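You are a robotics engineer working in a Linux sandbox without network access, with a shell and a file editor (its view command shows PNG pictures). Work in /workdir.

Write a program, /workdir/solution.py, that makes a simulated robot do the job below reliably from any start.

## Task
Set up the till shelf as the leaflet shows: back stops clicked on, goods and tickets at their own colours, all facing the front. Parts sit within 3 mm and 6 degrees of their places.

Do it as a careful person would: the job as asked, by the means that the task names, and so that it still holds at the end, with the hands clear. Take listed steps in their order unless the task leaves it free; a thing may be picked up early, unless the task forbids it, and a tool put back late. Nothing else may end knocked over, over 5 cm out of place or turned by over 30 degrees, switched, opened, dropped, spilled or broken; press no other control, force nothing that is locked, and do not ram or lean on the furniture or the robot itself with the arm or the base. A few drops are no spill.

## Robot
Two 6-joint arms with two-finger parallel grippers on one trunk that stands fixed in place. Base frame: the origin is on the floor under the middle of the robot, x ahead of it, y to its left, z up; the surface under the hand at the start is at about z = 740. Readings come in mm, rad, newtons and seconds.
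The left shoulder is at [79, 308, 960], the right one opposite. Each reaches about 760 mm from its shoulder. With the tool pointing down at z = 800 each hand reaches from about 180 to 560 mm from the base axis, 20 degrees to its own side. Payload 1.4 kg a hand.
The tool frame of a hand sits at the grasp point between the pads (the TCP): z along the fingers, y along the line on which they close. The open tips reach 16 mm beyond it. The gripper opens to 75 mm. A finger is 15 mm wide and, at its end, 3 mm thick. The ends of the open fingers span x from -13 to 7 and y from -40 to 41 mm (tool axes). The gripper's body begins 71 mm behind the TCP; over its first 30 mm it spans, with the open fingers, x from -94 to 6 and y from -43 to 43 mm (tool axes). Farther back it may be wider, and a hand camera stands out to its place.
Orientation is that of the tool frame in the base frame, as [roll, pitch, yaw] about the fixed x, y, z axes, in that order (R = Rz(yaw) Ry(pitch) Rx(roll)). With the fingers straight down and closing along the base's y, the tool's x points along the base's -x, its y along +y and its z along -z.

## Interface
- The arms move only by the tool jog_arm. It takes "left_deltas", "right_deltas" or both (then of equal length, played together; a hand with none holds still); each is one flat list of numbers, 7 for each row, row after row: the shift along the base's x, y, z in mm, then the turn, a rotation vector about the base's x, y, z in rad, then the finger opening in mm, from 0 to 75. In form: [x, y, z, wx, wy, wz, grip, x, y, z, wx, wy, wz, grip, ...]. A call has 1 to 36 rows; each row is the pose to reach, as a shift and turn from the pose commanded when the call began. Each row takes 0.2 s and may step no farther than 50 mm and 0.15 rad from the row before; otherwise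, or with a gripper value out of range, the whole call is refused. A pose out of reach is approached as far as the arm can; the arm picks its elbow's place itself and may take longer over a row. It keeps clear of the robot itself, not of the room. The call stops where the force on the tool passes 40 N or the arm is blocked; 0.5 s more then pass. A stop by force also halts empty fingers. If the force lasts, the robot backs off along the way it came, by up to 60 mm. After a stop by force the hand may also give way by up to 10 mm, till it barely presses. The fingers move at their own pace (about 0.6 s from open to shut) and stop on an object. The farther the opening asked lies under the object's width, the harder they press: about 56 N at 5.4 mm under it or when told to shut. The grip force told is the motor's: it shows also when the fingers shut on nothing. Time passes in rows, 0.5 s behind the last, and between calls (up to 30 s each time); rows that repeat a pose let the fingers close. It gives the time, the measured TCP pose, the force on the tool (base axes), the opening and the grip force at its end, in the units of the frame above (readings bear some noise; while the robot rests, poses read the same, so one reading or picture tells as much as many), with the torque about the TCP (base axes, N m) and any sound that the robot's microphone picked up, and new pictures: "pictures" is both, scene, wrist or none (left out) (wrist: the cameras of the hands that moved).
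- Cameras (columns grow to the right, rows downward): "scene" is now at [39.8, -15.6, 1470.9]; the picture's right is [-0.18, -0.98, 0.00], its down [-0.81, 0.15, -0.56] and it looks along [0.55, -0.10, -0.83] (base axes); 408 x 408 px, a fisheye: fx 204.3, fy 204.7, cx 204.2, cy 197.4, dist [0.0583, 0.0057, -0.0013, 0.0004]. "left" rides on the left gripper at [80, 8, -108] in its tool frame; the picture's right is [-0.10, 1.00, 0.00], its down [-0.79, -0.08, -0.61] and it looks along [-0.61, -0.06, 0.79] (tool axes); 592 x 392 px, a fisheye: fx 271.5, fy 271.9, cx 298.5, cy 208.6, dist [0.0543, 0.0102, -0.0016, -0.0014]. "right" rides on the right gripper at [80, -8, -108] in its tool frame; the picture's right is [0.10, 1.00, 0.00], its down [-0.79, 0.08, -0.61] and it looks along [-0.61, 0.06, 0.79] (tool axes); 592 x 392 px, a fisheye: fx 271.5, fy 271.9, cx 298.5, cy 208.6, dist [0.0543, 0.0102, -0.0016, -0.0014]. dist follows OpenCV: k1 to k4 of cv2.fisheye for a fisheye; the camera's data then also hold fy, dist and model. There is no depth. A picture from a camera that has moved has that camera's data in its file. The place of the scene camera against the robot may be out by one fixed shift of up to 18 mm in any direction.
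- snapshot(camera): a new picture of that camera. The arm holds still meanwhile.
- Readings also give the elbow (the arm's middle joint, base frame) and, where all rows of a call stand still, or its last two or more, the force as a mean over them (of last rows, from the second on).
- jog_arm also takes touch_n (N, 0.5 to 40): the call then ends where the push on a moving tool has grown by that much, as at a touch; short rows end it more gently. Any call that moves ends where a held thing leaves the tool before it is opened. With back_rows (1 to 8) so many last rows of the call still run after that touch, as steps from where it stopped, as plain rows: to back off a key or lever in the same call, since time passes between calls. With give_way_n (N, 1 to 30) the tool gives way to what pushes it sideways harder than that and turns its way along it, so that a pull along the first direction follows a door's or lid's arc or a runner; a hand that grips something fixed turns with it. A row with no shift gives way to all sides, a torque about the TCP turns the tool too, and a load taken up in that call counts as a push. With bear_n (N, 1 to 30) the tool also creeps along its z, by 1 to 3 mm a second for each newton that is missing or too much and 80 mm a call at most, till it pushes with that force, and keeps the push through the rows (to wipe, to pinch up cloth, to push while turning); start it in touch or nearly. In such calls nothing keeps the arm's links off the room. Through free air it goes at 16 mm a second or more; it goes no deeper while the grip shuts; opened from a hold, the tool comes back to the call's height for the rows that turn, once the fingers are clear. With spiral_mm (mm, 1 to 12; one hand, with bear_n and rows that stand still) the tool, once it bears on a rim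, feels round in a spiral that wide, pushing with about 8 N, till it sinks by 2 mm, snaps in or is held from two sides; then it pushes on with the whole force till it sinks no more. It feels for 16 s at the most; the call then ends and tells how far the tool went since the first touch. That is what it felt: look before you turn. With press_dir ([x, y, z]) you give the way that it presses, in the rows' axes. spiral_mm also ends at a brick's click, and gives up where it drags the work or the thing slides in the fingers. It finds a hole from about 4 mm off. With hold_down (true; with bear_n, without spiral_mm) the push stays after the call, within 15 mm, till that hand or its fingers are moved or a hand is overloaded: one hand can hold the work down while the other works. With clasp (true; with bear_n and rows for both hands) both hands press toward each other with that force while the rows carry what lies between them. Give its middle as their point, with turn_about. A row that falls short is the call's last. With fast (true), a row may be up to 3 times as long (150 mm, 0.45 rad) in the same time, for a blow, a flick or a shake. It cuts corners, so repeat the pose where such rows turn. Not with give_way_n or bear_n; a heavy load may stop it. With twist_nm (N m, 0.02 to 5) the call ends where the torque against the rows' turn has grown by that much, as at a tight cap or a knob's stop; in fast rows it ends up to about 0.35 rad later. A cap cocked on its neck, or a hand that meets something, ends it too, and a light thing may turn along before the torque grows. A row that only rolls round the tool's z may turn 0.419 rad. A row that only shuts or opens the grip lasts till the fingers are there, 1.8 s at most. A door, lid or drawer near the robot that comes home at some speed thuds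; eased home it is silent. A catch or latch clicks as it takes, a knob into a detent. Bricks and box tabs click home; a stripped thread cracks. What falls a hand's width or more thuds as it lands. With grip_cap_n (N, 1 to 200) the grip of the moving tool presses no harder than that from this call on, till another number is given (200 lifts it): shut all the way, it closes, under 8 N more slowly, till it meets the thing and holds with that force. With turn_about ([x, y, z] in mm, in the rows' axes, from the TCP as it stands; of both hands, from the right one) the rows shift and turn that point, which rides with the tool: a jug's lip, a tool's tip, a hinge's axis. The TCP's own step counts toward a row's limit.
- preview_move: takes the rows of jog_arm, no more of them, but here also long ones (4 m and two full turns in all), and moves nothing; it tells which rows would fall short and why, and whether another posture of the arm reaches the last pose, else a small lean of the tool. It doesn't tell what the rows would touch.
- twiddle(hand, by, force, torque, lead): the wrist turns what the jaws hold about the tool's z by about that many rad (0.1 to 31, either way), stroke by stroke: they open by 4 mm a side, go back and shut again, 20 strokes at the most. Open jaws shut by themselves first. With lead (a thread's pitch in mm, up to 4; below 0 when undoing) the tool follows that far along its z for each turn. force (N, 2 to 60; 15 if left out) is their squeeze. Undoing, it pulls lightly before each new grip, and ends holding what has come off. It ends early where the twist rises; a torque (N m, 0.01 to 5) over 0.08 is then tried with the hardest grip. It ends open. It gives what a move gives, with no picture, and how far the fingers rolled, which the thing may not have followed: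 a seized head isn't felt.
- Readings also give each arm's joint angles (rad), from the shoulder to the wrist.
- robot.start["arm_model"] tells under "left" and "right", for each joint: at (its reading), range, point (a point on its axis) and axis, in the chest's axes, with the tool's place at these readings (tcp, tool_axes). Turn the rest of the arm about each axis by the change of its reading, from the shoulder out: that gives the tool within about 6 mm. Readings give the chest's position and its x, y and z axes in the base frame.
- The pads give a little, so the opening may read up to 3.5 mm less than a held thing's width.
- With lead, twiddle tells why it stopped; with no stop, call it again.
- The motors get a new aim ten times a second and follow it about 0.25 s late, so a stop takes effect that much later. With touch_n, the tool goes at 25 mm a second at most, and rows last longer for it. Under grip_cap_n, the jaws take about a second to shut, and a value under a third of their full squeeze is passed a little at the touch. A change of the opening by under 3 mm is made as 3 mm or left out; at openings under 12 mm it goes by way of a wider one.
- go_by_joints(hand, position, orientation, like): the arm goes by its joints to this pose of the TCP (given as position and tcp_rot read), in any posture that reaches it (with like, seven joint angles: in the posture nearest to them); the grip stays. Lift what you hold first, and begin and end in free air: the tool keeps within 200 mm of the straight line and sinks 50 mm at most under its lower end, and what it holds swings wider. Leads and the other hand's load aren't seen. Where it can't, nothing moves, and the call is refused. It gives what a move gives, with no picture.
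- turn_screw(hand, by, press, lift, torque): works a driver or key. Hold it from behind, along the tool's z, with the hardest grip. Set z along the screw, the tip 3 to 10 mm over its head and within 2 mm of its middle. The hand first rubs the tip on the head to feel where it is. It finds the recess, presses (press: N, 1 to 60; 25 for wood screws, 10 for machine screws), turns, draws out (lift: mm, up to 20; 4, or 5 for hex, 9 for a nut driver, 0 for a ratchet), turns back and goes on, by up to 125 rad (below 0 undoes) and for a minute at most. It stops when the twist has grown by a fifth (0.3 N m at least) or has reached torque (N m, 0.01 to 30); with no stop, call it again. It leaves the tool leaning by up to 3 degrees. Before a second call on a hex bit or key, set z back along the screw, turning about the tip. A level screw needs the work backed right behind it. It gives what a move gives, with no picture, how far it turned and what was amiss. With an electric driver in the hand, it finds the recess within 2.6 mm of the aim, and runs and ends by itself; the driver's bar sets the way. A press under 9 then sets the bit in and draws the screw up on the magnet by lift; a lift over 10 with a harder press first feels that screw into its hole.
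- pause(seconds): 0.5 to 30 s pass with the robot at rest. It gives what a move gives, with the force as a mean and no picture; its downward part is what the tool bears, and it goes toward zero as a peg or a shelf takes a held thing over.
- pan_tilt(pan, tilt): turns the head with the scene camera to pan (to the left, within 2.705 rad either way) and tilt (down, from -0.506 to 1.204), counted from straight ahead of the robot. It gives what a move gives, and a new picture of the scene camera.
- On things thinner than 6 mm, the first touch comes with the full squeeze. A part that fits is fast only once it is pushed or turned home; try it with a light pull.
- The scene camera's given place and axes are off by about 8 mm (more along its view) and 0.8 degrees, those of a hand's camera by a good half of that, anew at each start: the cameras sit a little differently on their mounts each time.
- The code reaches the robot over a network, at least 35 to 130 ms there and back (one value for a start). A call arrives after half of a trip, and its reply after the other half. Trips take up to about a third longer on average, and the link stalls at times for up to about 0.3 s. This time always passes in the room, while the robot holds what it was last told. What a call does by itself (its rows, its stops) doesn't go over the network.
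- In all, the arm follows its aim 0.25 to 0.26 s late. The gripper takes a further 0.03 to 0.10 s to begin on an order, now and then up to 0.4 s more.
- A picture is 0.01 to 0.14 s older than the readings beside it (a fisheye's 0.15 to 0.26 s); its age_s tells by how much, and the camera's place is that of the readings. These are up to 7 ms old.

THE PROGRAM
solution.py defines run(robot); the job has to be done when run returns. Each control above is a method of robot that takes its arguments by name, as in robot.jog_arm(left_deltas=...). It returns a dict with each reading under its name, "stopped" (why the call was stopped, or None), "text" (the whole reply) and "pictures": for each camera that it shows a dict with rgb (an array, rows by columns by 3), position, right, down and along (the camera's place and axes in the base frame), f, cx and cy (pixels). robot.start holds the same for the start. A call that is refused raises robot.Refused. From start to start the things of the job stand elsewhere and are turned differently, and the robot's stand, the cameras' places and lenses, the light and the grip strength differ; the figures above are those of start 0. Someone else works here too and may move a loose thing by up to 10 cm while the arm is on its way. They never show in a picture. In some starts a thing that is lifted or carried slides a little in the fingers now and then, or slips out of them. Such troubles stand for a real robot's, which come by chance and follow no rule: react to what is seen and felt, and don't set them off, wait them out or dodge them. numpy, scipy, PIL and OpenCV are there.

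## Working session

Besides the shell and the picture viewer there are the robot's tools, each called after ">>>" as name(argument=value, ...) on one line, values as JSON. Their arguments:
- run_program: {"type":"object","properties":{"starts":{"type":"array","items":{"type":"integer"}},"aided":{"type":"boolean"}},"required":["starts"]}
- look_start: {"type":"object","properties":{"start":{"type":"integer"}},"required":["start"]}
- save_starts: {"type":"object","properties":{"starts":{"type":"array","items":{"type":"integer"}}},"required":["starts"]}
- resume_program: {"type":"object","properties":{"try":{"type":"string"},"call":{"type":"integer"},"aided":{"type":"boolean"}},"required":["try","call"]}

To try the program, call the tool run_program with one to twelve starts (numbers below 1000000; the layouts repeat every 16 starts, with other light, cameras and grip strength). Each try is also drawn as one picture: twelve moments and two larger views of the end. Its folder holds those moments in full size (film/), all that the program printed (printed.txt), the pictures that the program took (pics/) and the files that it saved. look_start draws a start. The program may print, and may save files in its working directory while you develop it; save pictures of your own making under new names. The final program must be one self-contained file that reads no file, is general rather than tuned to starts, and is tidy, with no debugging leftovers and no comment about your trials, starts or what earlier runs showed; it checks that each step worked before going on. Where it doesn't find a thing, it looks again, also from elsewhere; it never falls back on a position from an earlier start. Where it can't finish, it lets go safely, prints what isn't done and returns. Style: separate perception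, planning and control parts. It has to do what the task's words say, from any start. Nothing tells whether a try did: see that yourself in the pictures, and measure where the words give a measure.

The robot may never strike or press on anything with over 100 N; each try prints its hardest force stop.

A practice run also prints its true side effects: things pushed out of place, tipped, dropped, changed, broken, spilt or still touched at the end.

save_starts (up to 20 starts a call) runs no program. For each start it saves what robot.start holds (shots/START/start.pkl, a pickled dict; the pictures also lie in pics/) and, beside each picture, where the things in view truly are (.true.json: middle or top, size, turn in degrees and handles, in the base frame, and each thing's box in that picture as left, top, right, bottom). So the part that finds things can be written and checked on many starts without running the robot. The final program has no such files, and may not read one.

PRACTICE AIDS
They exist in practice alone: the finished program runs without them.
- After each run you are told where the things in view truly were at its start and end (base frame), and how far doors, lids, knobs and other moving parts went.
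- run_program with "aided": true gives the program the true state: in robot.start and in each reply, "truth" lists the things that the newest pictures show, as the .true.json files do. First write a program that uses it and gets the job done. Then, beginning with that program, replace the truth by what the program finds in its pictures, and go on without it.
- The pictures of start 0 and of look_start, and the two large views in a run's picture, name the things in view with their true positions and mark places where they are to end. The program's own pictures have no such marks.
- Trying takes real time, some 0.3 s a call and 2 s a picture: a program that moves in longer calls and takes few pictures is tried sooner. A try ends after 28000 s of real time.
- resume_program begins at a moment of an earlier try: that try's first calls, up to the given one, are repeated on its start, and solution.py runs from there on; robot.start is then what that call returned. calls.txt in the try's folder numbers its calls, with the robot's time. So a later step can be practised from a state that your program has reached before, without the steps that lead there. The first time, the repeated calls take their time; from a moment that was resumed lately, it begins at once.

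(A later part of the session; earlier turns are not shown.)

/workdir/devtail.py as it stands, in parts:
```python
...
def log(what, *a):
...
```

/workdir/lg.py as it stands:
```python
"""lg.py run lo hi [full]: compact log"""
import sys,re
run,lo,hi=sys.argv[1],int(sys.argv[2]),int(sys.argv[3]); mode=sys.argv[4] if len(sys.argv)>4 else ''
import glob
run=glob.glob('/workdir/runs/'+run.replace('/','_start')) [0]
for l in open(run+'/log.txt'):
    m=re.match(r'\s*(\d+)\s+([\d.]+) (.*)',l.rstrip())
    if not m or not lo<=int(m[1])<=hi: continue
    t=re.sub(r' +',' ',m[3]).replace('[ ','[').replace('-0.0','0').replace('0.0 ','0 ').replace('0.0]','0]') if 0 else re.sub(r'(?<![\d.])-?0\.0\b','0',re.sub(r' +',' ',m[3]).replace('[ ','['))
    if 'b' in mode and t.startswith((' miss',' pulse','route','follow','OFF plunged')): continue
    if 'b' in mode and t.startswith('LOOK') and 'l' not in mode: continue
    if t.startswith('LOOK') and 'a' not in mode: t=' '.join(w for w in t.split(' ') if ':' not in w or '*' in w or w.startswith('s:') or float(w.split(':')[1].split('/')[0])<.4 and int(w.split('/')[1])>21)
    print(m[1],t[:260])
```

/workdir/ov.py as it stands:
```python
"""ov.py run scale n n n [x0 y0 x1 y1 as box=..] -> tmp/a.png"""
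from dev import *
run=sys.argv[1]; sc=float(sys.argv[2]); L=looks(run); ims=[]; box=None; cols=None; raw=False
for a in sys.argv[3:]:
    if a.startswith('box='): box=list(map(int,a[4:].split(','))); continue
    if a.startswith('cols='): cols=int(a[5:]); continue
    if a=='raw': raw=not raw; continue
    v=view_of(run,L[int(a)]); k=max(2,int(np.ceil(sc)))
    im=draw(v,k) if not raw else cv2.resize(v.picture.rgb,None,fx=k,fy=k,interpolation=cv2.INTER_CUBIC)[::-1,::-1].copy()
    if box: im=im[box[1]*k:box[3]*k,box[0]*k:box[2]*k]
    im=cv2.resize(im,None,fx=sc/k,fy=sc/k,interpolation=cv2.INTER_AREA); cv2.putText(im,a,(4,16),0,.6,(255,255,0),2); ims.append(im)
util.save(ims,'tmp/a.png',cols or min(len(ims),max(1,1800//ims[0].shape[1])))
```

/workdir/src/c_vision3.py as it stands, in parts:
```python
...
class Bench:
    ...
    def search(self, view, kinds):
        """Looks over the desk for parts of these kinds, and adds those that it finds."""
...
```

```bash
cd /workdir && python lg.py 020/16 520 548 bl | cut -c1-220; echo ....; python lg.py 022/35 570 586 bl | cut -c1-220; echo ...; python lg.py 022/35 36 70 bl | cut -c1-220; grep -n "heard" runs/027_start35/log.txt | head
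```

```text
520 LOOK l tool [-0.4 0 -1.2] [0 0.1 0] grip [0 0 0.1] [-0.1 0.1 0.1] s:0.72/448 gt:0.00/29 pt*:0.65/118 T err [0.2 -0.2 -0.7] yaw -0/-1 tilt 1/5
520 OFF lined pink ticket [-0.1 -1.4 16.3] [-1.0 0.2 -0.4] T err [0.2 -0.2 -0.7] yaw -0/-1 tilt 1/5
522 LOOK l tool [-0.2 -0.9 1.2] [-0.1 -0.1 -0.1] grip [0 0.1 0] [0.2 0 -0.3] s:0.73/433 gt:0.00/31 pt*:0.71/115 T err [0.8 -0.1 -1.4] yaw -1/-1 tilt 1/5
522 OFF seen pink ticket [-1.7 0 10.6] [-0.2 0.9 -0.6] T err [0.8 -0.1 -1.4] yaw -1/-1 tilt 1/5
529 LOOK l tool [-0.7 -0.2 -1.6] [0.1 0.2 -0.1] grip [0 0 0] [0 0.1 0] s:0.72/433 gt:0.00/30 pt*:0.73/118 T err [0.9 -0.8 -0.6] yaw -0/0 tilt 1/4
534 LOOK l tool [-0.2 0.1 -0.3] [0 0 0] grip [-0.4 0 0] [0 0.6 0] s:0.73/440 gt:0.00/30 pt*:0.71/120 T err [0.1 -0.3 -1.3] yaw -0/0 tilt 1/4
538 LOOK l tool [0.1 -0.1 0.3] [0 0 0] grip [0.4 -0.1 0] [-0.1 -0.6 0.2] s:0.74/445 gt:0.00/30 pt*:0.72/118 T err [0 -0.1 -1.5] yaw 0/0 tilt 2/3
540 LOOK l tool [0 -0.4 0.1] [0 0 0] grip [0.1 0 0] [-0.1 -0.1 0.1] s:0.71/443 gt:0.00/30 pt*:0.71/118 T err [0 -0.8 -1.5] yaw 0/0 tilt 2/3
540 OFF lined pink ticket [1.2 -1.2 15.5] [-1.4 -1.2 0.2] T err [0 -0.8 -1.5] yaw 0/0 tilt 2/3
542 LOOK l tool [0.6 -0.3 1.6] [-0.1 -0.2 0] grip [-0.2 0.1 0.1] [0.2 0.3 -0.3] s:0.71/433 gt:0.00/31 pt*:0.71/116 T err [0.9 -0.8 -1.1] yaw -0/0 tilt 1/4
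542 OFF seen pink ticket [-0.2 0 10.9] [-0.9 -0.5 -0.1] T err [0.9 -0.8 -1.1] yaw -0/0 tilt 1/4
544 !! ['stopped in row 3 (left hand): the held thing left the tool; the commanded pose is now the measured one']
544 RETRY the left arm was stopped: stopped in row 3 (left hand): the held thing left the tool; the commanded pose is now the measured one
544 SETBACK the left arm was stopped: stopped in row 3 (left hand): the held thing left the tool; the commanded pose is now the measured one
545 grip 64.0 -> 63.6 N 0.1 None
545 PLAN pink ticket [563.0 218.0 748.0] yaw -0 -> pink ticket [425.0 21.0] left tilt 38 yaw 0 cost 20.3
547 LOOK l tool [-1.5 -1.6 0.2] [-0.4 0.3 0.1] s:0.62/83 gt:0.03/120 pt*:0.00/91 T err [160.6 199.0 18.0] yaw 0/0 tilt 0/60
....
570 LOOK r tool [3.1 0.6 1.4] [1.0 0 -0.6] grip [-0.4 0.1 -0.2] [0.2 0.8 0] s:0.80/654 d*:0.95/79 col 0.97 T err [-0.3 -4.2 -9.0] yaw -0/0 tilt 2/3
570 RETRY the divider has slid too far in the fingers
573 LOOK r tool [-1.3 -4.0 -7.2] [-0.3 1.1 -0.4] grip [0.3 0 0.1] [0 -0.5 0] s:0.16/680 d:0.04/59 bt:0.00/77 gt:0.10/77 pt:0.09/69 pb:0.31/35 bs:0.37/52 d*:0.94/76 col 0.97 T err [-3.6 -7.7 -18.8] yaw -1/0 tilt 1/3
573 RETRY the divider has slid too far in the fingers
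576 LOOK r tool [-1.1 -2.1 -0.8] [-0.5 0.3 0] grip [-0.2 0 0] [-0.2 0.2 0.1] s:0.04/663 d:0.00/58 bt:0.17/76 gt:0.05/79 pt:0.13/69 pb:0.02/30 bb:0.10/82 bs:0.26/54 bs:0.00/24 bs:0.00/22 d*:0.86/77 col 0.96 T err [-3.9 -9
576 RETRY the divider has slid too far in the fingers
577 SETBACK the divider has slid too far in the fingers
579 LOOK r tool [0.7 2.3 4.0] [0.1 -0.7 0.4] grip [0.3 0 0.1] [0 -0.5 -0.1] s:0.79/663 d*:0.85/77 col 0.97 T err [-1.7 -6.5 -12.8] yaw 0/1 tilt 1/1
579 RETRY the divider has slid too far in the fingers
582 LOOK r tool [-6.6 -2.8 -7.9] [-1.1 1.2 0.1] grip [-0.2 0 -0.1] [0.1 0.3 0] s:0.72/645 d*:0.92/79 col 0.97 T err [-8.4 -12.0 11.8] yaw 0/1 tilt 2/2
582 RETRY the divider has slid too far in the fingers
583 !! ['stopped in row 1 (right hand): the held thing left the tool; the commanded pose is now the measured one']
583 SETBACK the right arm was stopped: stopped in row 1 (right hand): the held thing left the tool; the commanded pose is now the measured one
584 grip 26.0 -> 26.0 N 0 None
584 PLAN pink bottle [544.0 -261.0 740.0] yaw -2 -> rear pink bottle [541.0 34.0] right tilt 40 yaw 12 cost 6.8
586 LOOK r tool [-0.2 3.4 7.5] [0.5 -1.8 -0.1] s:0.92/296 pb*:0.98/144 col 0.94 T err [0.2 0 -0.5] yaw -2/-2 tilt 0/0
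586 PLAN pink bottle [544.0 -260.0 740.0] yaw -2 -> rear pink bottle [541.0 34.0] right tilt 40 yaw 12 cost 6.8
...
36 SOUGHT divider [6.4 -0.1 -2.6] [-0.5 -0.3 -0.2] support 0.62 -> 0.88
36 LOOK r tool [-0.1 1.3 -0.1] [0 0.1 0.2] s:0.76/840 d*:0.89/72 col 0.63 T err [8.4 0.9 -4.5] yaw -0/0 tilt 2/0
38 grip 0 -> 2.0 N 60.0 None
41 LOOK r tool [0.3 -1.0 -0.4] [-0.1 0 -0.2] grip [-1.5 0.1 -0.5] [0.2 1.5 -0.6] s:0.81/817 d*:0.64/61 col 0.63 T err [8.1 0.4 -6.6] yaw -1/0 tilt 2/2
45 LOOK r tool [-0.2 -0.7 -0.1] [0 0.1 0] grip [0.7 -0.1 0.3] [-0.1 -0.9 -0.1] s:0.77/828 d*:0.84/45 col 0.62 T err [8.4 0.7 -5.8] yaw -0/1 tilt 0/1
48 LOOK r tool [0.3 0.2 0.1] [0 -0.1 0] grip [-0.4 0.2 -0.1] [0.1 0.5 0.1] s:0.79/868 d*:0.81/73 col 0.63 T err [8.7 1.0 -6.0] yaw 0/1 tilt 0/1
48 OFF lined right divider [1.0 1.2 22.7] [0.3 0.2 0.1] T err [8.7 1.0 -6.0] yaw 0/1 tilt 0/1
50 LOOK r tool [0.4 0.6 1.2] [0 -0.2 0] grip [0.6 -0.3 0.2] [-0.3 -0.5 -0.1] s:0.74/863 d*:0.46/64 col 0.62 T err [8.4 0.1 -5.7] yaw 0/1 tilt 1/2
50 OFF seen right divider [-2.7 -1.2 9.0] [-0.6 1.0 0] T err [8.4 0.1 -5.7] yaw 0/1 tilt 1/2
50 RETRY the divider has gone down beside its place
53 LOOK r tool [-0.8 0.2 -1.7] [-0.1 0.2 0] grip [-0.2 0.1 -0.1] [0.2 0 0] s:0.79/817 d*:0.46/70 col 0.61 T err [9.1 0.7 -6.0] yaw 0/1 tilt 1/2
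55 LOOK r tool [0.2 0.2 0.8] [0.1 -0.1 0] grip [-0.1 0.2 0] [0.1 0.1 0.1] s:0.79/876 d*:0.76/73 col 0.63 T err [8.8 0.2 -6.0] yaw 0/1 tilt 0/2
55 OFF lined right divider [1.1 1.3 21.7] [0.1 0.3 0.1] T err [8.8 0.2 -6.0] yaw 0/1 tilt 0/2
57 LOOK r tool [0.5 -0.1 1.1] [0 -0.1 0] grip [-0.1 -0.3 0] [-0.3 0.5 -0.1] s:0.75/859 d*:0.47/64 col 0.61 T err [9.0 0.5 -6.5] yaw 0/1 tilt 2/3
57 OFF seen right divider [-2.5 -0.8 11.2] [-0.7 1.8 0] T err [9.0 0.5 -6.5] yaw 0/1 tilt 2/3
60 LOOK r tool [-0.2 0.9 -0.5] [0 0 0.1] grip [0.4 0 0.1] [0 -0.6 0] s:0.76/876 d*:0.47/64 col 0.63 T err [9.5 0.3 -5.7] yaw 0/1 tilt 0/1
60 OFF seated right divider [-1.9 -0.6 11.0] [0.2 -0.4 0.1] T err [9.5 0.3 -5.7] yaw 0/1 tilt 0/1
60 RETRY the divider does not sit right
63 LOOK r tool [-0.4 -0.3 -0.4] [0 0.1 0] grip [-0.5 0.3 -0.3] [0.5 0.3 0] s:0.84/802 d*:0.90/42 col 0.63 T err [8.5 0.1 -6.0] yaw 0/1 tilt 1/1
66 LOOK r tool [0.4 -1.3 -0.6] [0 0.1 -0.1] grip [0.3 -0.2 0.2] [-0.3 -0.2 0] s:0.78/823 d*:0.85/41 col 0.61 T err [8.6 -0.1 -6.1] yaw -0/1 tilt 0/2
68 LOOK r tool [0.4 0 0.3] [0 -0.1 0] grip [0 0 0] [0 -0.1 0] s:0.77/845 d*:0.66/54 col 0.62 T err [8.4 0.3 -6.1] yaw -0/1 tilt 0/2
68 OFF lined right divider [1.8 0.2 22.6] [-0.2 0.1 -0.1] T err [8.4 0.3 -6.1] yaw -0/1 tilt 0/2
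70 LOOK r tool [0.3 -0.1 0.8] [0 -0.1 0] grip [0.2 -0.1 0.1] [-0.2 0 0] s:0.74/869 d*:0.50/62 col 0.62 T err [8.8 0.4 -6.5] yaw -0/1 tilt 2/3
70 OFF seen right divider [-2.5 -2.1 8.2] [-1.1 1.5 -0.1] T err [8.8 0.4 -6.5] yaw -0/1 tilt 2/3
165:  99  139.2 !! ['heard: snap']
209: 124  175.6 !! ['heard: snap']
245: 145  203.5 !! ['heard: snap']
```

```bash
cd /workdir && grep -h "SOUGHT" runs/02[0-7]*/log.txt /dev/null -H | grep -v divider | sed 's/runs.//; s/.log.txt//' | cut -c1-150 | awk '{$1=$1};1' | head -90
```

```text
020_start16: 31 42.8 SOUGHT blue ticket [ 4.6 0.1 -0.4] [-0.3 6.5 0.1] support 0.70 -> 0.87
020_start16: 80 102.8 SOUGHT green ticket [ 0.9 -0.0 0.4] [-0.0 -3.8 -0.0] support 0.63 -> 0.78
020_start16: 110 135.0 SOUGHT green ticket [ 3.0 -0.1 1.6] [ -0.0 -10.4 0.1] support 0.66 -> 0.85
020_start16: 197 236.9 SOUGHT green ticket [ -7.8 1.1 -13.2] [ 0.2 -1.8 0.2] support 0.21 -> 0.46
020_start16: 199 239.8 SOUGHT green ticket [ 4.0 0.6 -7.7] [0.0 0.0 0.1] support 0.18 -> 0.46
020_start16: 205 250.7 SOUGHT green ticket [29.0 -0.9 3.4] [ -1.2 -31.1 0.7] support 0.12 -> 0.53
020_start16: 313 380.8 SOUGHT pink ticket [ 2.5 0.0 -1.5] [ 0.1 -5.8 0.0] support 0.56 -> 0.73
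020_start16: 344 416.3 SOUGHT pink ticket [ 1.3 -0.0 -0.6] [ 0.0 -1.6 -0.0] support 0.58 -> 0.76
020_start16: 498 587.9 SOUGHT pink ticket [ 1.0 0.0 -1.7] [ 0.0 -0.2 0.1] support 0.49 -> 0.75
020_start21: 21 29.6 SOUGHT blue ticket [ 0.7 -0.1 -0.2] [ 0.1 -1.3 0.0] support 0.73 -> 0.81
020_start21: 47 54.5 SOUGHT blue ticket [ 3.1 -0.1 0.8] [-0.1 -8.0 0.1] support 0.70 -> 0.91
020_start21: 110 137.4 SOUGHT green ticket [ 2.5 -0.1 -1.1] [ 0.0 -1.1 -0.1] support 0.82 -> 1.00
020_start21: 112 139.8 SOUGHT green ticket [1.0 0.1 0.5] [ 0.4 -1.1 -0.6] support 0.71 -> 0.90
020_start21: 126 157.8 SOUGHT green ticket [ 3.9 -0.1 1.1] [ -0.0 -10.8 0.3] support 0.65 -> 0.89
020_start21: 199 253.8 SOUGHT pink ticket [ 0.7 -0.0 -0.2] [ 0.1 -2.4 -0.0] support 0.50 -> 0.67
022_start35: 588 699.4 SOUGHT green bottle [-36.4 7.9 -0.0] [ 0.0 0.0 -41.3] support 0.17 -> 0.47
022_start35: 593 710.0 SOUGHT pink bottle [-12.5 -1.8 -10.6] [-0.3 3.0 0.6] support 0.16 -> 0.70
022_start35: 635 753.6 SOUGHT pink bottle [ 8.0 7.6 11.2] [ 0.9 -1.0 -0.3] support 0.11 -> 0.76
022_start35: 635 753.6 SOUGHT blue box [7.2 3.7 0.9] [-0.0 0.0 -0.2] support 0.01 -> 0.98
022_start35: 637 756.9 SOUGHT pink bottle [ -8.1 -6.3 -14.1] [ 0.5 0.5 -0.6] support 0.09 -> 0.86
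022_start35: 637 756.9 SOUGHT blue box [-18.2 1.5 -0.0] [ 0.0 -0.0 -0.5] support 0.02 -> 0.73
022_start35: 643 766.6 SOUGHT pink bottle [2.8 1.1 5.0] [ 0.2 -0.3 -0.6] support 0.08 -> 0.76
022_start35: 643 766.6 SOUGHT blue box [ 6.7 -1.8 0.0] [-0.0 0.0 -0.8] support 0.07 -> 0.92
022_start35: 645 769.9 SOUGHT pink bottle [-3.8 -3.1 -5.5] [-0.3 0.8 -0.1] support 0.04 -> 0.62
022_start35: 681 808.0 SOUGHT pink bottle [5.9 2.6 7.0] [ 0.5 -0.7 -0.1] support 0.13 -> 0.76
022_start35: 685 816.4 SOUGHT blue box [ 8.6 -1.7 0.0] [-0.0 0.0 1.0] support 0.18 -> 0.88
022_start35: 685 816.4 SOUGHT green bottle [ 7.4 -0.9 0.0] [ 0.0 -0.0 2.6] support 0.01 -> 0.92
022_start35: 694 833.1 SOUGHT blue box [-15.0 4.6 -0.0] [ 0.0 -0.0 -0.9] support 0.06 -> 0.46
022_start35: 694 833.1 SOUGHT green bottle [-13.8 1.3 -0.0] [-0.0 0.0 -4.7] support 0.05 -> 0.60
022_start35: 694 833.1 SOUGHT pink bottle [-38.9 5.0 0.6] [ 0.0 0.0 -7.6] support 0.19 -> 0.56
022_start35: 696 836.0 SOUGHT green bottle [12.7 -1.7 0.0] [-0.0 0.0 2.7] support 0.04 -> 0.85
022_start35: 705 852.6 SOUGHT blue box [-8.8 1.9 0.0] [ 0.0 0.0 -0.4] support 0.28 -> 1.00
022_start35: 705 852.6 SOUGHT green bottle [-9.1 1.3 -0.0] [-0.0 -0.0 -2.0] support 0.06 -> 0.75
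022_start35: 715 869.0 SOUGHT blue box [-9.1 -1.1 -6.1] [-0.4 1.2 0.4] support 0.26 -> 0.83
022_start35: 730 885.3 SOUGHT blue box [-0.1 -0.1 0.1] [-0.1 -0.0 -0.1] support 0.81 -> 0.81
022_start35: 745 901.6 SOUGHT green bottle [3.7 0.6 0.0] [-0.0 -0.0 1.2] support 0.17 -> 0.91
022_start35: 753 913.6 SOUGHT green bottle [-7.6 1.6 -0.0] [ 0.0 0.0 -0.6] support 0.19 -> 0.85
022_start35: 753 913.6 SOUGHT green bottle [-5.6 2.7 0.0] [0.0 0.0 0.2] support 0.17 -> 0.99
022_start35: 761 926.0 SOUGHT green bottle [ 3.5 0.0 -3.9] [ 0.2 -4.0 0.5] support 0.50 -> 0.86
022_start35: 842 1016.6 SOUGHT pink bottle [ 4.2 7.8 10.3] [ 1.1 -0.9 0.7] support 0.07 -> 0.71
022_start35: 844 1019.8 SOUGHT pink bottle [ -3.5 -7.5 -10.2] [-0.4 0.7 -0.0] support 0.26 -> 0.95
022_start37:3548 3859.5 SOUGHT back stop [ 0.9 0.2 -0.5] [-0.0 -0.0 -1.2] support 0.59 -> 0.99
022_start37:3703 4060.7 SOUGHT blue box [-0.1 -0.0 0.0] [-0.0 0.0 -0.1] support 0.88 -> 0.87
022_start37:3711 4070.4 SOUGHT blue box [-0.1 0.0 0.0] [0.0 0.1 0.1] support 0.93 -> 0.92
022_start37:3727 4089.7 SOUGHT blue box [-0.2 0.0 0.0] [0.0 0.1 0.2] support 0.83 -> 0.83
022_start37:3729 4092.2 SOUGHT blue box [-0.1 0.0 0.0] [0.0 0.0 0.1] support 0.93 -> 0.93
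022_start37:3737 4102.9 SOUGHT blue box [-0.1 0.0 0.0] [0.1 0.1 0.1] support 0.95 -> 0.95
022_start37:3745 4113.1 SOUGHT blue box [-0.1 -0.0 -0.0] [-0.0 0.0 0.1] support 0.94 -> 0.94
022_start37:3763 4135.4 SOUGHT blue box [-0.1 0.0 0.0] [ 0.0 0.1 -0.0] support 0.84 -> 0.84
022_start37:4309 4922.0 SOUGHT blue ticket [-0.6 -0.1 -0.0] [-0.1 1.4 0.2] support 0.83 -> 1.00
022_start37:4639 5348.2 SOUGHT green ticket [-0.7 0.0 -0.0] [-0.0 2.1 0.1] support 1.00 -> 1.00
022_start37:7228 8432.9 SOUGHT pink ticket [-1.9 -0.1 0.2] [-0.1 2.8 0.4] support 0.90 -> 1.00
022_start37:8712 10121.5 SOUGHT pink ticket [-2.0 -0.1 0.1] [-0.2 3.0 0.1] support 0.82 -> 0.98
022_start38: 436 536.0 SOUGHT blue box [-0.5 -0.0 -0.2] [-0.0 0.5 -0.1] support 0.81 -> 0.91
022_start38: 444 545.6 SOUGHT blue box [-0.1 0.0 0.0] [0.0 0.1 0.1] support 0.91 -> 0.91
022_start38: 452 555.1 SOUGHT blue box [-0.2 0.0 0.0] [0.0 0.2 0.0] support 0.90 -> 0.90
022_start38: 478 585.4 SOUGHT blue box [-0.5 0.1 0.1] [0.1 0.2 0.2] support 0.84 -> 0.83
022_start38: 486 595.0 SOUGHT blue box [-0.2 0.1 0.0] [0.1 0.1 0.2] support 0.79 -> 0.77
022_start38: 496 606.9 SOUGHT blue box [-16.0 -0.3 3.4] [-0.2 8.1 0.2] support 0.37 -> 0.85
022_start38: 504 617.1 SOUGHT blue box [-0.1 0.0 -0.0] [0.0 0.0 0.1] support 0.85 -> 0.84
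022_start38:1481 2079.4 SOUGHT blue box [-0.1 -0.1 -0.1] [0.0 0.1 0.1] support 0.83 -> 0.82
022_start38:1903 2773.6 SOUGHT blue box [-0.3 -0.2 -0.1] [-0.2 0.2 0.3] support 0.83 -> 0.89
022_start38:1953 2848.8 SOUGHT blue box [-0.4 0.3 -0.5] [ 0.3 -0.2 0.7] support 0.75 -> 0.73
022_start38:1956 2852.8 SOUGHT blue box [-25.5 -0.4 12.8] [ 1.0 14.3 2.5] support 0.01 -> 0.74
022_start46: 423 624.5 SOUGHT blue ticket [ 0.4 -0.0 -0.5] [0.1 1.7 0.1] support 0.96 -> 0.97
022_start46: 469 692.5 SOUGHT pink ticket [ 0.6 0.0 -0.3] [ 0.0 0.6 -0.1] support 0.88 -> 0.87
024_start32: 344 460.5 SOUGHT pink bottle [-0.1 -0.1 0.2] [ 0.0 -0.0 -55.0] support 0.64 -> 0.88
024_start37: 209 287.8 SOUGHT blue box [-0.0 -0.0 0.0] [-0.0 -0.0 -0.1] support 0.94 -> 0.95
024_start37: 227 313.0 SOUGHT blue box [-0.0 -0.0 0.0] [ 0.0 0.0 -0.0] support 0.94 -> 0.93
024_start37: 255 344.7 SOUGHT blue box [-0.0 -0.0 0.0] [-0.0 0.0 0.0] support 0.94 -> 0.94
024_start37: 265 357.8 SOUGHT blue box [-0.1 0.0 0.0] [0.0 0.1 0.0] support 0.94 -> 0.94
024_start37: 269 365.0 SOUGHT blue box [-0.1 0.0 0.0] [0.0 0.1 0.1] support 0.92 -> 0.92
024_start37: 377 503.9 SOUGHT blue box [-0.1 0.1 -0.0] [0.1 0.1 0.1] support 0.93 -> 0.93
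024_start37: 420 557.0 SOUGHT blue box [-0.0 -0.0 0.0] [-0.0 0.0 -0.1] support 0.93 -> 0.92
024_start41: 267 379.0 SOUGHT green bottle [ 0.3 1.4 -0.0] [ 0.0 -0.0 49.2] support 0.13 -> 0.80
025_start1: 151 202.0 SOUGHT pink ticket [1.8 1.2 3.0] [-3.5 0.2 4.9] support 0.26 -> 0.68
025_start1: 153 205.5 SOUGHT pink ticket [-1.8 -1.2 0.9] [-2.7 0.6 0.6] support 0.44 -> 0.88
025_start1: 161 216.7 SOUGHT pink ticket [ 0.3 0.5 -0.2] [ 1.2 -0.7 -1.2] support 0.52 -> 0.69
025_start1: 185 245.8 SOUGHT pink ticket [ 0.7 0.1 -0.3] [ 0.4 0.1 -0.8] support 0.85 -> 0.95
025_start32: 209 260.4 SOUGHT green ticket [ 3.8 -4.5 -8.2] [-0.3 1.3 -0.6] support 0.87 -> 0.89
026_start32: 105 129.3 SOUGHT blue ticket [ 5.5 -5.8 -9.8] [0.5 0.9 0.1] support 0.86 -> 0.94
026_start32: 107 133.5 SOUGHT blue ticket [-5.6 5.9 9.0] [-0.1 -1.3 -0.1] support 0.00 -> 0.84
026_start37: 275 350.6 SOUGHT blue ticket [ 6.5 -0.0 -7.5] [ 0.0 -0.4 -0.0] support 0.75 -> 0.89
026_start37: 281 362.9 SOUGHT blue ticket [-6.1 -0.0 7.3] [-0.1 -0.9 -0.7] support 0.00 -> 0.89
027_start17: 246 360.4 SOUGHT blue box [ 0.0 0.0 -0.2] [ 0.0 0.1 -0.0] support 0.95 -> 0.96
027_start17: 384 542.7 SOUGHT pink ticket [ 4.0 -0.5 -2.0] [-0.2 -0.8 -0.6] support 0.87 -> 0.97
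027_start35: 271 376.4 SOUGHT pink bottle [ 0.0 0.0 -0.3] [0.0 0.3 0.2] support 0.76 -> 0.75
027_start38: 943 1163.1 SOUGHT pink ticket [ 3.1 -0.2 -1.6] [-0.1 -0.5 -0.2] support 0.91 -> 0.95
```

```bash
cd /workdir && cat > tmp/sl.py <<'E'
import re,glob,sys
for f in sorted(glob.glob('/workdir/runs/0*/log.txt')):
    if f.split('/')[-2][:3] < '018': continue
    first=False; out=[]; n=0
    for l in open(f):
        if re.search(r' grip 0\.0 ->',l): first=True; n+=1
        m=re.search(r'^\s*(\d+).*LOOK.* grip \[([^\]]*)\] \[([^\]]*)\].* (\w+)\*:',l)
        if m:
            t=[float(x) for x in m[2].split()]; r=[float(x) for x in m[3].split()]
            if first and (max(map(abs,t))>2.5 or max(map(abs,r))>2.5): out.append('%s:%s %s %s'%(m[1],m[4],t,r))
            first=False
    print(f.split('/')[-2],n,out[:6])
E
python tmp/sl.py | cut -c1-330; python ov.py runs/027_start35 1.2 raw 153 $(grep LOOK runs/027_start35/log.txt | awk '$1>315 && $1<322 {print $1}' | tr '\n' ' ')
```

```text
018_start0 15 ['448:bt [1.1, 0.0, 0.3] [0.3, -2.7, 0.4]']
018_start1 14 []
018_start5 12 ['96:bs [-6.3, 1.7, 0.5] [0.5, 0.3, -0.8]', '241:pb [18.5, -1.4, -2.7] [-0.6, -7.7, 1.4]']
019_start0 0 []
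019_start5 0 []
020_start16 4 ['205:gt [29.1, -0.9, 3.5] [-1.4, -31.2, 0.9]']
020_start21 3 ['21:bt [1.5, -0.2, -2.8] [0.2, -3.3, 0.2]']
021_start16 0 []
022_start32 3 []
022_start35 12 ['593:pb [-12.5, -1.7, -10.2] [-0.1, 2.6, 0.6]', '715:bb [-9.1, -1.2, -6.1] [-0.5, 1.3, 0.3]', '761:gb [-8.2, -0.5, -4.4] [-0.1, 1.0, 0.6]']
022_start37 24 []
022_start38 12 ['195:d [-26.3, -1.0, 0.4] [-0.7, 31.3, -0.6]']
022_start41 4 ['154:d [-1.1, 0.0, 2.7] [0.4, 2.4, 1.9]', '233:d [-38.0, -0.3, 7.9] [-0.3, 31.0, -0.0]']
022_start46 16 ['174:bb [2.7, 0.7, -0.2] [0.2, -1.3, -0.6]', '423:bt [-0.0, 0.1, -5.2] [0.3, 0.6, 0.1]']
023_start35 0 []
024_start32 15 []
024_start37 16 []
024_start41 15 ['159:bb [3.3, -0.3, 0.4] [-0.2, -1.1, -0.0]']
025_start1 10 ['33:pt [-1.8, -0.0, -0.0] [-0.2, 3.1, 0.1]', '161:pt [-0.5, 2.2, -2.2] [3.5, -0.9, -2.5]']
025_start32 13 []
025_start37 13 ['204:bt [-1.0, -0.0, 0.1] [-0.2, 2.7, 0.1]']
026_start1 28 []
026_start32 30 ['113:bt [1.4, -0.2, 0.4] [-0.3, -3.0, 0.2]']
026_start37 28 []
027_start17 16 ['155:bb [3.0, -0.0, 0.4] [0.0, -1.1, 0.3]', '246:bb [5.0, 0.4, -3.3] [0.2, -2.6, -0.1]']
027_start35 12 ['271:pb [1.2, -0.2, -3.5] [-0.0, -0.3, 0.4]']
027_start38 17 []
```

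```bash
cd /workdir && cat src/a_geometry.py | sed -n 1,174p; cat src/d_kinematics.py
```

```text
"""Sets up the till shelf: dividers, back stops, two rows of goods, price tickets.

Units are mm, rad, N and s. A pose is a 4 x 4 matrix. The parts of this file are
geometry, models of the things, perception, planning, control and the job itself.
"""
import functools
import itertools
import re

import cv2
import numpy as np
from scipy.spatial import ConvexHull
from scipy.spatial.transform import Rotation

DEG = np.pi / 180
UP = np.array([0.0, 0.0, 1.0])


# ======================================================================================
# Geometry
# ======================================================================================

def turn(vector):
    return Rotation.from_rotvec(np.asarray(vector, float)).as_matrix()


def turn_vector(matrix):
    return Rotation.from_matrix(matrix[:3, :3]).as_rotvec()


def pose(position=(0, 0, 0), rotation=None):
    result = np.eye(4)
    result[:3, 3] = position
    if rotation is not None:
        result[:3, :3] = rotation
    return result


def upright(x, y, z, yaw=0.0):
    return pose((x, y, z), turn((0, 0, yaw)))


def inverse(frame):
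    return pose(-frame[:3, :3].T @ frame[:3, 3], frame[:3, :3].T)


def apply(frame, points):
    return np.asarray(points, float) @ frame[:3, :3].T + frame[:3, 3]


def shifted(frame, shift):
    return pose(frame[:3, 3] + shift, frame[:3, :3])


def nudged(frame, twist):
    """The frame shifted by twist[:3] and turned about its origin by twist[3:], in outer axes."""
    return pose(frame[:3, 3] + twist[:3], turn(twist[3:]) @ frame[:3, :3])


def difference(frame, reference):
    """The twist that nudges the reference onto the frame."""
    return np.r_[frame[:3, 3] - reference[:3, 3], turn_vector(frame[:3, :3] @ reference[:3, :3].T)]


def distance_between(frame, reference):
    """The way from one pose to another in mm, where a turn counts as its arc at 300 mm."""
    twist = difference(frame, reference)
    return max(norm(twist[:3]), 300 * norm(twist[3:]))


def yaw_of(frame):
    return np.arctan2(frame[1, 0] - frame[0, 1], frame[0, 0] + frame[1, 1])


def lean_of(frame):
    return np.arccos(np.clip(frame[2, 2], -1, 1))


def norm(vector):
    return float(np.linalg.norm(vector))


def unit(vectors):
    return vectors / np.maximum(np.linalg.norm(vectors, axis=-1, keepdims=True), 1e-12)


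class Solid:
    """A convex solid of one colour. Its outline is used for fitting if it is traced."""

    def __init__(self, points, colour, traced=True):
        self.points, self.colour, self.traced = np.asarray(points, float), colour, traced
        hull = ConvexHull(self.points)
        scaled = hull.equations * [1, 1, 1, 0.02]
        face = np.argmax(np.abs(scaled[:, None] - scaled[None]).max(2) < 1e-4, 1)
        firsts, face = np.unique(face, return_inverse=True)
        self.normals, self.offsets = hull.equations[firsts, :3], hull.equations[firsts, 3]
        self.edges = np.array([(*np.delete(hull.simplices[i], k), face[i], face[j])
                               for i, row in enumerate(hull.neighbors) for k, j in enumerate(row)
                               if face[i] < face[j]])
        self.low, self.high = self.points.min(0), self.points.max(0)


class Model:
    """A rigid thing made of convex solids."""

    def __init__(self, solids):
        self.solids = solids
        self.low = np.array([s.low for s in solids])
        self.high = np.array([s.high for s in solids])
        self.colours = np.array([s.colour for s in solids])
        self.points = np.vstack([s.points for s in solids])
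        self.normals = np.vstack([s.normals for s in solids])
        self.offsets = np.concatenate([s.offsets for s in solids])
        first_point = np.cumsum([0] + [len(s.points) for s in solids])
        self.first_face = np.cumsum([0] + [len(s.offsets) for s in solids])
        self.edges = np.vstack([np.c_[s.edges[:, :2] + first_point[i], s.edges[:, 2:] + self.first_face[i],
                                      np.full(len(s.edges), i)] for i, s in enumerate(solids)])
        self.edges = self.edges[np.array([s.traced for s in solids])[self.edges[:, 4]]]
        self.sharp = np.sum(self.normals[self.edges[:, 2]] * self.normals[self.edges[:, 3]], 1) < np.cos(35 * DEG)
        self.centre = (self.low.min(0) + self.high.max(0)) / 2
        self.radius = np.linalg.norm(self.points - self.centre, axis=1).max()

    def cast(self, origin, rays):
        """For each ray from the origin: how far it runs, and the solid that it meets."""
        depth, solid = np.full(len(rays), np.inf), np.full(len(rays), -1)
        to_centre = self.centre - origin
        near = np.flatnonzero(to_centre @ to_centre - np.maximum(rays @ to_centre, 0) ** 2 < self.radius ** 2)
        if not len(near):
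            return depth, solid
        slope = (1 / np.where(np.abs(rays[near]) < 1e-9, 1e-9, rays[near])).astype(np.float32).T[:, None, :]
        a = (self.low - 0.01 - origin).astype(np.float32).T[:, :, None] * slope
        b = (self.high + 0.01 - origin).astype(np.float32).T[:, :, None] * slope
        boxed = np.maximum(np.minimum(a, b).max(0), 0) < np.maximum(a, b).min(0)
        for i in np.flatnonzero(boxed.any(1)):
            chosen, body = near[boxed[i]], self.solids[i]
            rate = rays[chosen] @ body.normals.T
            reach = -(body.normals @ origin + body.offsets) / np.where(np.abs(rate) < 1e-12, 1e-12, rate)
            entry = np.where(rate < 0, reach, -np.inf).max(1)
            hit = (entry > 0) & (entry < np.where(rate >= 0, reach, np.inf).min(1)) & (entry < depth[chosen])
            depth[chosen[hit]], solid[chosen[hit]] = entry[hit], i
        return depth, solid

    def distance(self, points):
        """How far each point is from the model; below zero inside it."""
        outside = np.maximum(np.maximum(self.low[:, None] - points, points - self.high[:, None]), 0)
        by_planes = np.maximum.reduceat(points @ self.normals.T + self.offsets, self.first_face[:-1], axis=1).T
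        by_boxes = np.linalg.norm(outside, axis=2)
        return np.where(by_planes > 0, np.maximum(by_planes, by_boxes), by_planes).min(0)


def skin(model, spacing=7.0):
    """Points along all edges of a model, as balls without a radius."""
    points = np.vstack([np.linspace(a, b, int(norm(b - a) / spacing) + 2)
                        for solid in model.solids for a, b in solid.points[solid.edges[:, :2]]])
    points = points[np.unique(np.rint(1.5 * points / spacing), axis=0, return_index=True)[1]]
    return np.c_[points, np.zeros(len(points))]


def grid(*axes):
    return np.stack(np.meshgrid(*axes, indexing='ij'), -1).reshape(-1, len(axes))


def block(x, y, z):
    return list(itertools.product(x, y, z))


def ring(half_x, half_y, z, count=28):
    angles = np.arange(count) * 2 * np.pi / count
    return list(np.c_[half_x * np.cos(angles), half_y * np.sin(angles), np.full(count, z)])


def front_arc(half_x, half_y, half_angle, heights, count=11):
    angles = np.linspace(-half_angle, half_angle, count)
    return [(-half_x * np.cos(a), half_y * np.sin(a), z) for z in heights for a in angles]
# ======================================================================================
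# Planning: the arms' kinematics
# ======================================================================================

SIGN = {'left': 1, 'right': -1}
UPPER_ARM, FOREARM, FOREARM_RISE, WRIST_LINK = 264.0, 245.0, 60.0, 74.0
TOOL_ON_WRIST = np.array([44.0, 0.0, 166.3])
TOOL_AXES = np.array([[0.0, 0.0, 1.0], [0.0, 1.0, 0.0], [-1.0, 0.0, 0.0]])
JOINT_LOW = np.array([-2.0, -1.43, 0.5, -1.43, -1.43, -1.95])
JOINT_HIGH = np.array([2.0, 1.95, 2.95, 1.43, 1.43, 1.95])
LONGEST_SPAN = 505.0


def tool_axes(yaw=0.0, tilt=0.0):
    """Fingers down and closing along y, then tilted forward, then turned about the vertical."""
    return turn((0, 0, yaw)) @ turn((0, np.pi / 2 - tilt, 0)) @ TOOL_AXES


def shoulder(side):
    return np.array([60.0, 300.0 * SIGN[side], 960.0])


def linkage(side, joints):
    """The tool's pose, and a point and the axis of each joint."""
    base = turn((0, 0, joints[0]))
    upper, fore, link = (base @ turn((0, angle - np.pi / 2, 0)) for angle in np.cumsum(joints[1:4]))
    hand = link @ turn((0, 0, joints[4])) @ turn((joints[5], 0, 0)) @ TOOL_AXES
    points = np.cumsum([shoulder(side), 20 * base[:, 0], UPPER_ARM * upper[:, 0],
                        fore @ (FOREARM, 0, FOREARM_RISE), WRIST_LINK * link[:, 0], np.zeros(3)], 0)
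    axes = np.array([base[:, 2], base[:, 1], base[:, 1], base[:, 1], link[:, 2], hand[:, 2]])
    return pose(points[5] + hand @ TOOL_ON_WRIST, hand), points, axes


def tool_at(side, joints):
    return linkage(side, joints)[0]


def jacobian(side, joints, point=None):
    """The twist at a point (the tool's if none) for each rad of each joint."""
    tool, points, axes = linkage(side, joints)
    return np.c_[np.cross(axes, (tool[:3, 3] if point is None else point) - points), axes].T


def joints_for(side, tool, longest=LONGEST_SPAN):
    """The joint angles for a pose of the tool, or the nearest ones, and the reach to spare in mm."""
    wrist = tool[:3, 3] - tool[:3, :3] @ TOOL_ON_WRIST - shoulder(side)
    yaw = np.arctan2(wrist[1], wrist[0])
    x_axis, _, z_axis = tool[:3, :3].T @ turn((0, 0, yaw))
    pitch = np.arctan2(-z_axis[2], z_axis[0])
    out = np.hypot(wrist[0], wrist[1]) - 20 - WRIST_LINK * np.cos(pitch)
    up = wrist[2] + WRIST_LINK * np.sin(pitch)
    forearm, span = np.hypot(FOREARM, FOREARM_RISE), np.clip(np.hypot(out, up), 1.0, longest)
    at_elbow, at_shoulder = np.arccos(np.clip(
        [(UPPER_ARM ** 2 + forearm ** 2 - span ** 2) / (2 * UPPER_ARM * forearm),
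         (UPPER_ARM ** 2 + span ** 2 - forearm ** 2) / (2 * UPPER_ARM * span)], -1, 1))
    lift = np.pi / 2 - np.arctan2(up, out) - at_shoulder
    elbow = np.pi - at_elbow + np.arctan2(FOREARM_RISE, FOREARM)
    under = -np.array([np.sin(pitch), 0, np.cos(pitch)])
    roll = np.arctan2(np.cross(under, x_axis) @ z_axis, under @ x_axis)
    joints = np.array([yaw, lift, elbow, pitch - lift - elbow + np.pi / 2, np.arcsin(np.clip(z_axis[1], -1, 1)), roll])
    return joints, min(longest - np.hypot(out, up), 200 * np.minimum(joints - JOINT_LOW, JOINT_HIGH - joints).min())


class ArmModel:
    """Where an arm truly is. A Kalman filter learns the errors of its six joints and of its base from pictures."""

    def __init__(self, side, mount):
        self.side, self.mount = side, mount
        self.errors = np.zeros(9)
        self.doubt = np.diag([0.015, 0.015, 0.015, 0.025, 0.025, 0.025, 15.0, 15.0, 6.0]) ** 2
        self.calibrated = False

    def tool(self, joints):
        return shifted(tool_at(self.side, joints + self.errors[:6]), self.errors[6:])

    def reach(self, tool):
        """The joint readings that bring the tool to a pose, or near to it, and the reach to spare."""
        joints, spare = joints_for(self.side, shifted(tool, -self.errors[6:]))
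        return np.clip(joints, JOINT_LOW, JOINT_HIGH) - self.errors[:6], spare

    def exactly(self, tool):
        """The same for a pose that may lie a little beyond the planned reach."""
        joints = joints_for(self.side, shifted(tool, -self.errors[6:]), LONGEST_SPAN + 6)[0] - self.errors[:6]
        return np.clip(joints, JOINT_LOW - 0.075, JOINT_HIGH + 0.075)

    def rates(self, joints, point):
        return jacobian(self.side, joints + self.errors[:6], point - self.errors[6:])

    def camera(self, joints):
        """The hand camera's pose, its doubt, and its rates by the errors."""
        camera = self.tool(joints) @ self.mount
        rates = np.c_[self.rates(joints, camera[:3, 3]), np.eye(6, 3)]
        return camera, rates @ self.doubt @ rates.T + np.diag([0.1] * 3 + [3e-4] * 3) ** 2, rates

    def wander(self, change):
        """The errors drift as the posture changes."""
        self.doubt[np.diag_indices(6)] += 0.009 ** 2 * (np.abs(change) + 0.3 * np.abs(change).max()) + 0.001 ** 2

    def learn(self, joints, view):
        _, doubt, rates = self.camera(joints)
        gain = self.doubt @ rates.T @ np.linalg.inv(doubt)
        for _ in range(3):
            self.errors += gain @ difference(view.camera, self.tool(joints) @ self.mount)
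        self.doubt -= gain @ (doubt - view.doubt_left) @ gain.T
```

View /workdir/tmp/a.png

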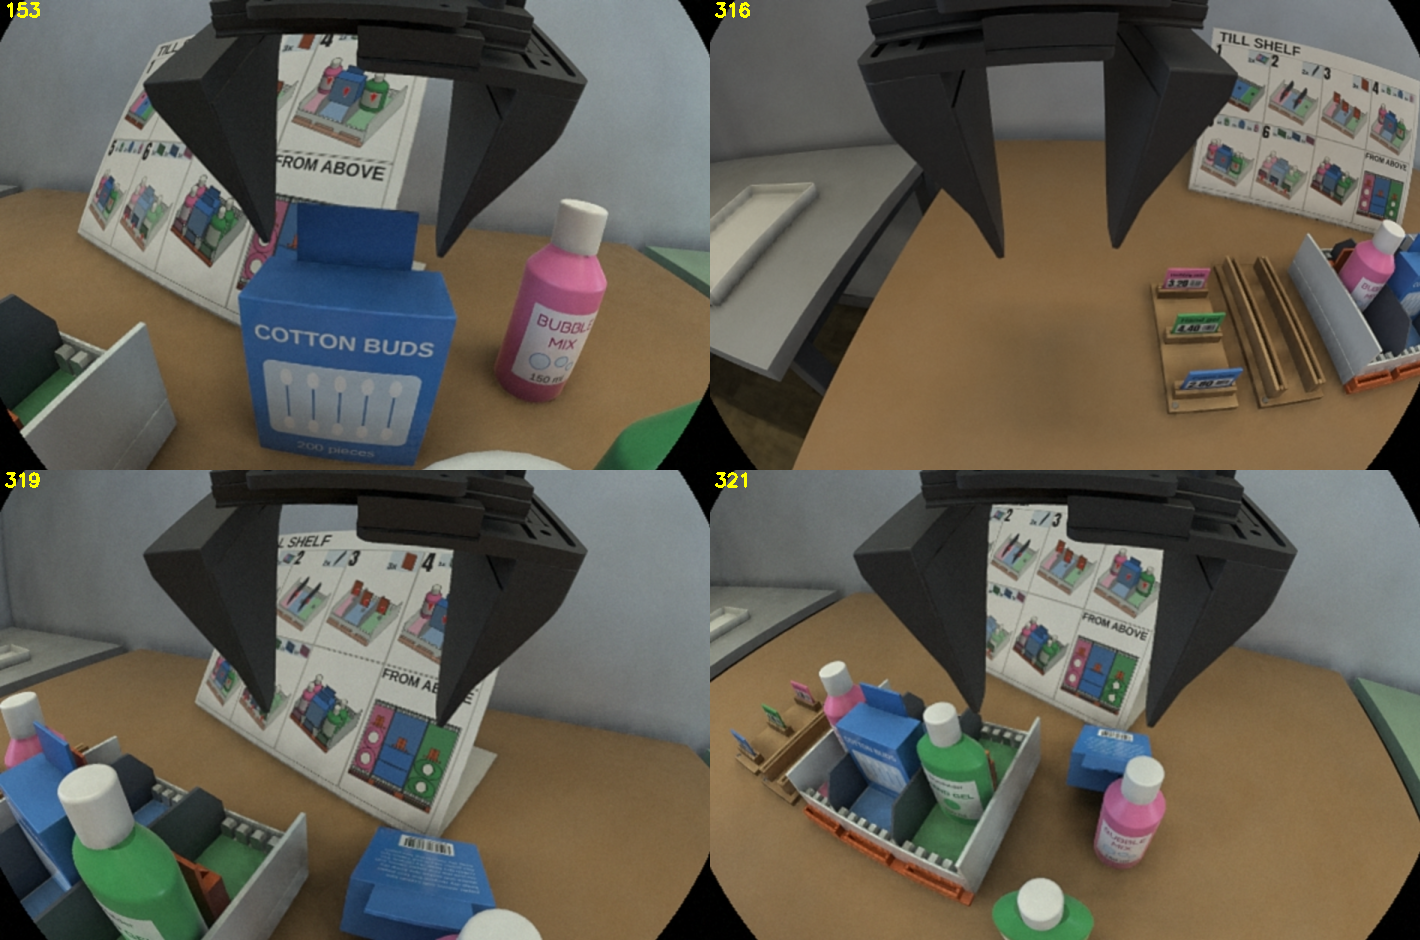

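```bash
cd /workdir && python lg.py 027/38 472 760 b | cut -c1-200 | awk 'NR<45 || NR%3==0' | head -110
```

```text
472 OFF left green ticket [-0.1 -0.1 0] [0.1 0.8 -0.2] T err [-0.1 0 0.1] yaw -0/0 tilt 1/0
472 PLAN pink ticket [534.0 572.0 748.0] yaw -0 -> pink ticket [396.0 374.0] left tilt 38 yaw 0 cost 25.3
474 PLAN pink ticket [533.0 572.0 748.0] yaw -0 -> pink ticket [396.0 374.0] left tilt 38 yaw 0 cost 25.3
477 grip 0 -> 47.3 N 30.7 None
509 OFF lined pink ticket [-0.8 1.9 16.0] [-0.6 0.6 0.2] T err [-0.9 0 0.1] yaw 0/0 tilt 1/1
511 OFF seen pink ticket [-1.7 0.5 8.9] [-1.0 1.0 0] T err [-1.7 -0.3 -0.1] yaw 0/0 tilt 1/1
513 OFF seen pink ticket [-1.3 0.1 8.7] [-1.1 0.9 0] T err [-1.3 -0.6 -0.3] yaw 0/0 tilt 1/1
515 OFF seen pink ticket [-1.4 0.3 8.7] [-1.0 0.8 0] T err [-1.5 -0.5 -0.2] yaw 0/0 tilt 1/1
543 OFF lined pink ticket [-0.7 0.9 15.2] [-1.2 0 -0.2] T err [-1.1 0.3 -0.8] yaw -0/0 tilt 1/1
545 OFF seen pink ticket [-1.3 0.3 8.8] [-1.3 0.7 -0.3] T err [-1.4 -0.3 -0.1] yaw -0/-1 tilt 1/2
547 OFF seen pink ticket [-1.3 0.3 8.7] [-1.4 0.6 -0.3] T err [-1.4 -0.3 -0.2] yaw -0/-1 tilt 1/2
549 OFF seen pink ticket [-1.4 0.3 8.6] [-1.5 0.6 -0.2] T err [-1.5 -0.3 -0.4] yaw -0/0 tilt 2/2
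577 OFF lined pink ticket [-0.5 1.6 16.6] [-1.1 -0.3 -0.3] T err [-1.0 -0.1 -0.4] yaw -0/0 tilt 1/1
579 OFF seen pink ticket [-1.5 0.4 8.8] [-1.5 0.7 -0.3] T err [-1.6 -0.2 -0.2] yaw -0/-1 tilt 2/2
581 OFF seen pink ticket [-1.5 0.4 8.6] [-1.5 0.6 -0.3] T err [-1.6 -0.1 -0.4] yaw -0/-1 tilt 2/2
583 OFF seen pink ticket [-1.4 0.3 8.6] [-1.6 0.7 -0.2] T err [-1.5 -0.2 -0.4] yaw -0/-1 tilt 2/2
611 OFF lined pink ticket [-0.3 0.7 14.9] [-1.5 -0.5 -0.4] T err [0.2 0.2 0] yaw -0/-1 tilt 2/2
613 OFF seen pink ticket [-1.3 0.3 8.8] [-1.7 0.6 -0.4] T err [-0.4 -0.1 -0.2] yaw -0/-1 tilt 2/2
615 OFF seen pink ticket [-1.1 0.2 8.7] [-1.7 0.4 -0.4] T err [-0.3 -0.3 -0.2] yaw -0/-1 tilt 2/2
617 OFF seen pink ticket [-1.2 0.3 8.7] [-1.8 0.5 -0.3] T err [-0.4 -0.1 -0.3] yaw -0/-1 tilt 2/2
645 OFF lined pink ticket [-0.6 2.2 14.9] [-0.6 0 0] T err [0 0.3 0] yaw 0/0 tilt 1/1
647 OFF seen pink ticket [-1.6 0.5 9.2] [-1.2 0.8 -0.1] T err [-0.6 -0.2 -0.7] yaw -0/-1 tilt 1/1
649 OFF seen pink ticket [-1.6 0.4 9.3] [-1.2 0.9 -0.1] T err [-0.6 -0.2 -0.7] yaw -0/-1 tilt 2/1
651 OFF seen pink ticket [-1.6 0.3 9.2] [-1.2 1.0 -0.1] T err [-0.5 -0.3 -0.7] yaw -0/-1 tilt 2/1
679 OFF lined pink ticket [-0.4 0.2 14.7] [-1.0 -0.4 -0.4] T err [0.1 -0.5 -0.2] yaw -0/-1 tilt 1/1
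681 OFF seen pink ticket [-1.6 -0.1 9.5] [-1.2 1.2 -0.4] T err [-0.6 0.2 -0.5] yaw -0/-1 tilt 2/2
683 OFF seen pink ticket [-1.7 -0.1 9.5] [-1.2 1.1 -0.4] T err [-0.6 0.2 -0.5] yaw -0/-1 tilt 2/2
685 OFF seen pink ticket [-1.7 -0.2 9.5] [-1.2 1.2 -0.4] T err [-0.6 0.1 -0.5] yaw -0/-1 tilt 2/2
685 RETRY the pink ticket does not go in
717 OFF lined pink ticket [-0.1 0.8 16.4] [-0.8 0.1 0] T err [-0.4 0 -0.6] yaw -0/0 tilt 1/1
719 OFF seen pink ticket [-1.8 0.5 9.6] [-1.1 1.4 0] T err [-0.7 -0.2 -0.4] yaw -0/0 tilt 2/1
721 OFF seen pink ticket [-1.7 0.5 9.4] [-1.1 1.3 0] T err [-0.6 -0.2 -0.5] yaw 0/0 tilt 2/1
723 OFF seen pink ticket [-1.9 0.5 9.5] [-1.1 1.4 0] T err [-0.8 -0.2 -0.4] yaw 0/0 tilt 2/1
751 OFF lined pink ticket [-0.7 0.3 15.4] [-1.1 0.3 -0.2] T err [0.1 -0.3 -0.6] yaw -0/-1 tilt 1/1
752 !! ['stopped in row 3 (left hand): the force on the tool passed its limit at 40 N (the readings are from after the stop); the commanded pose is now the measured one']
752 RETRY the left arm was stopped: stopped in row 3 (left hand): the force on the tool passed its limit at 40 N (the readings are from after the stop); the commanded pose is now the measured one
```

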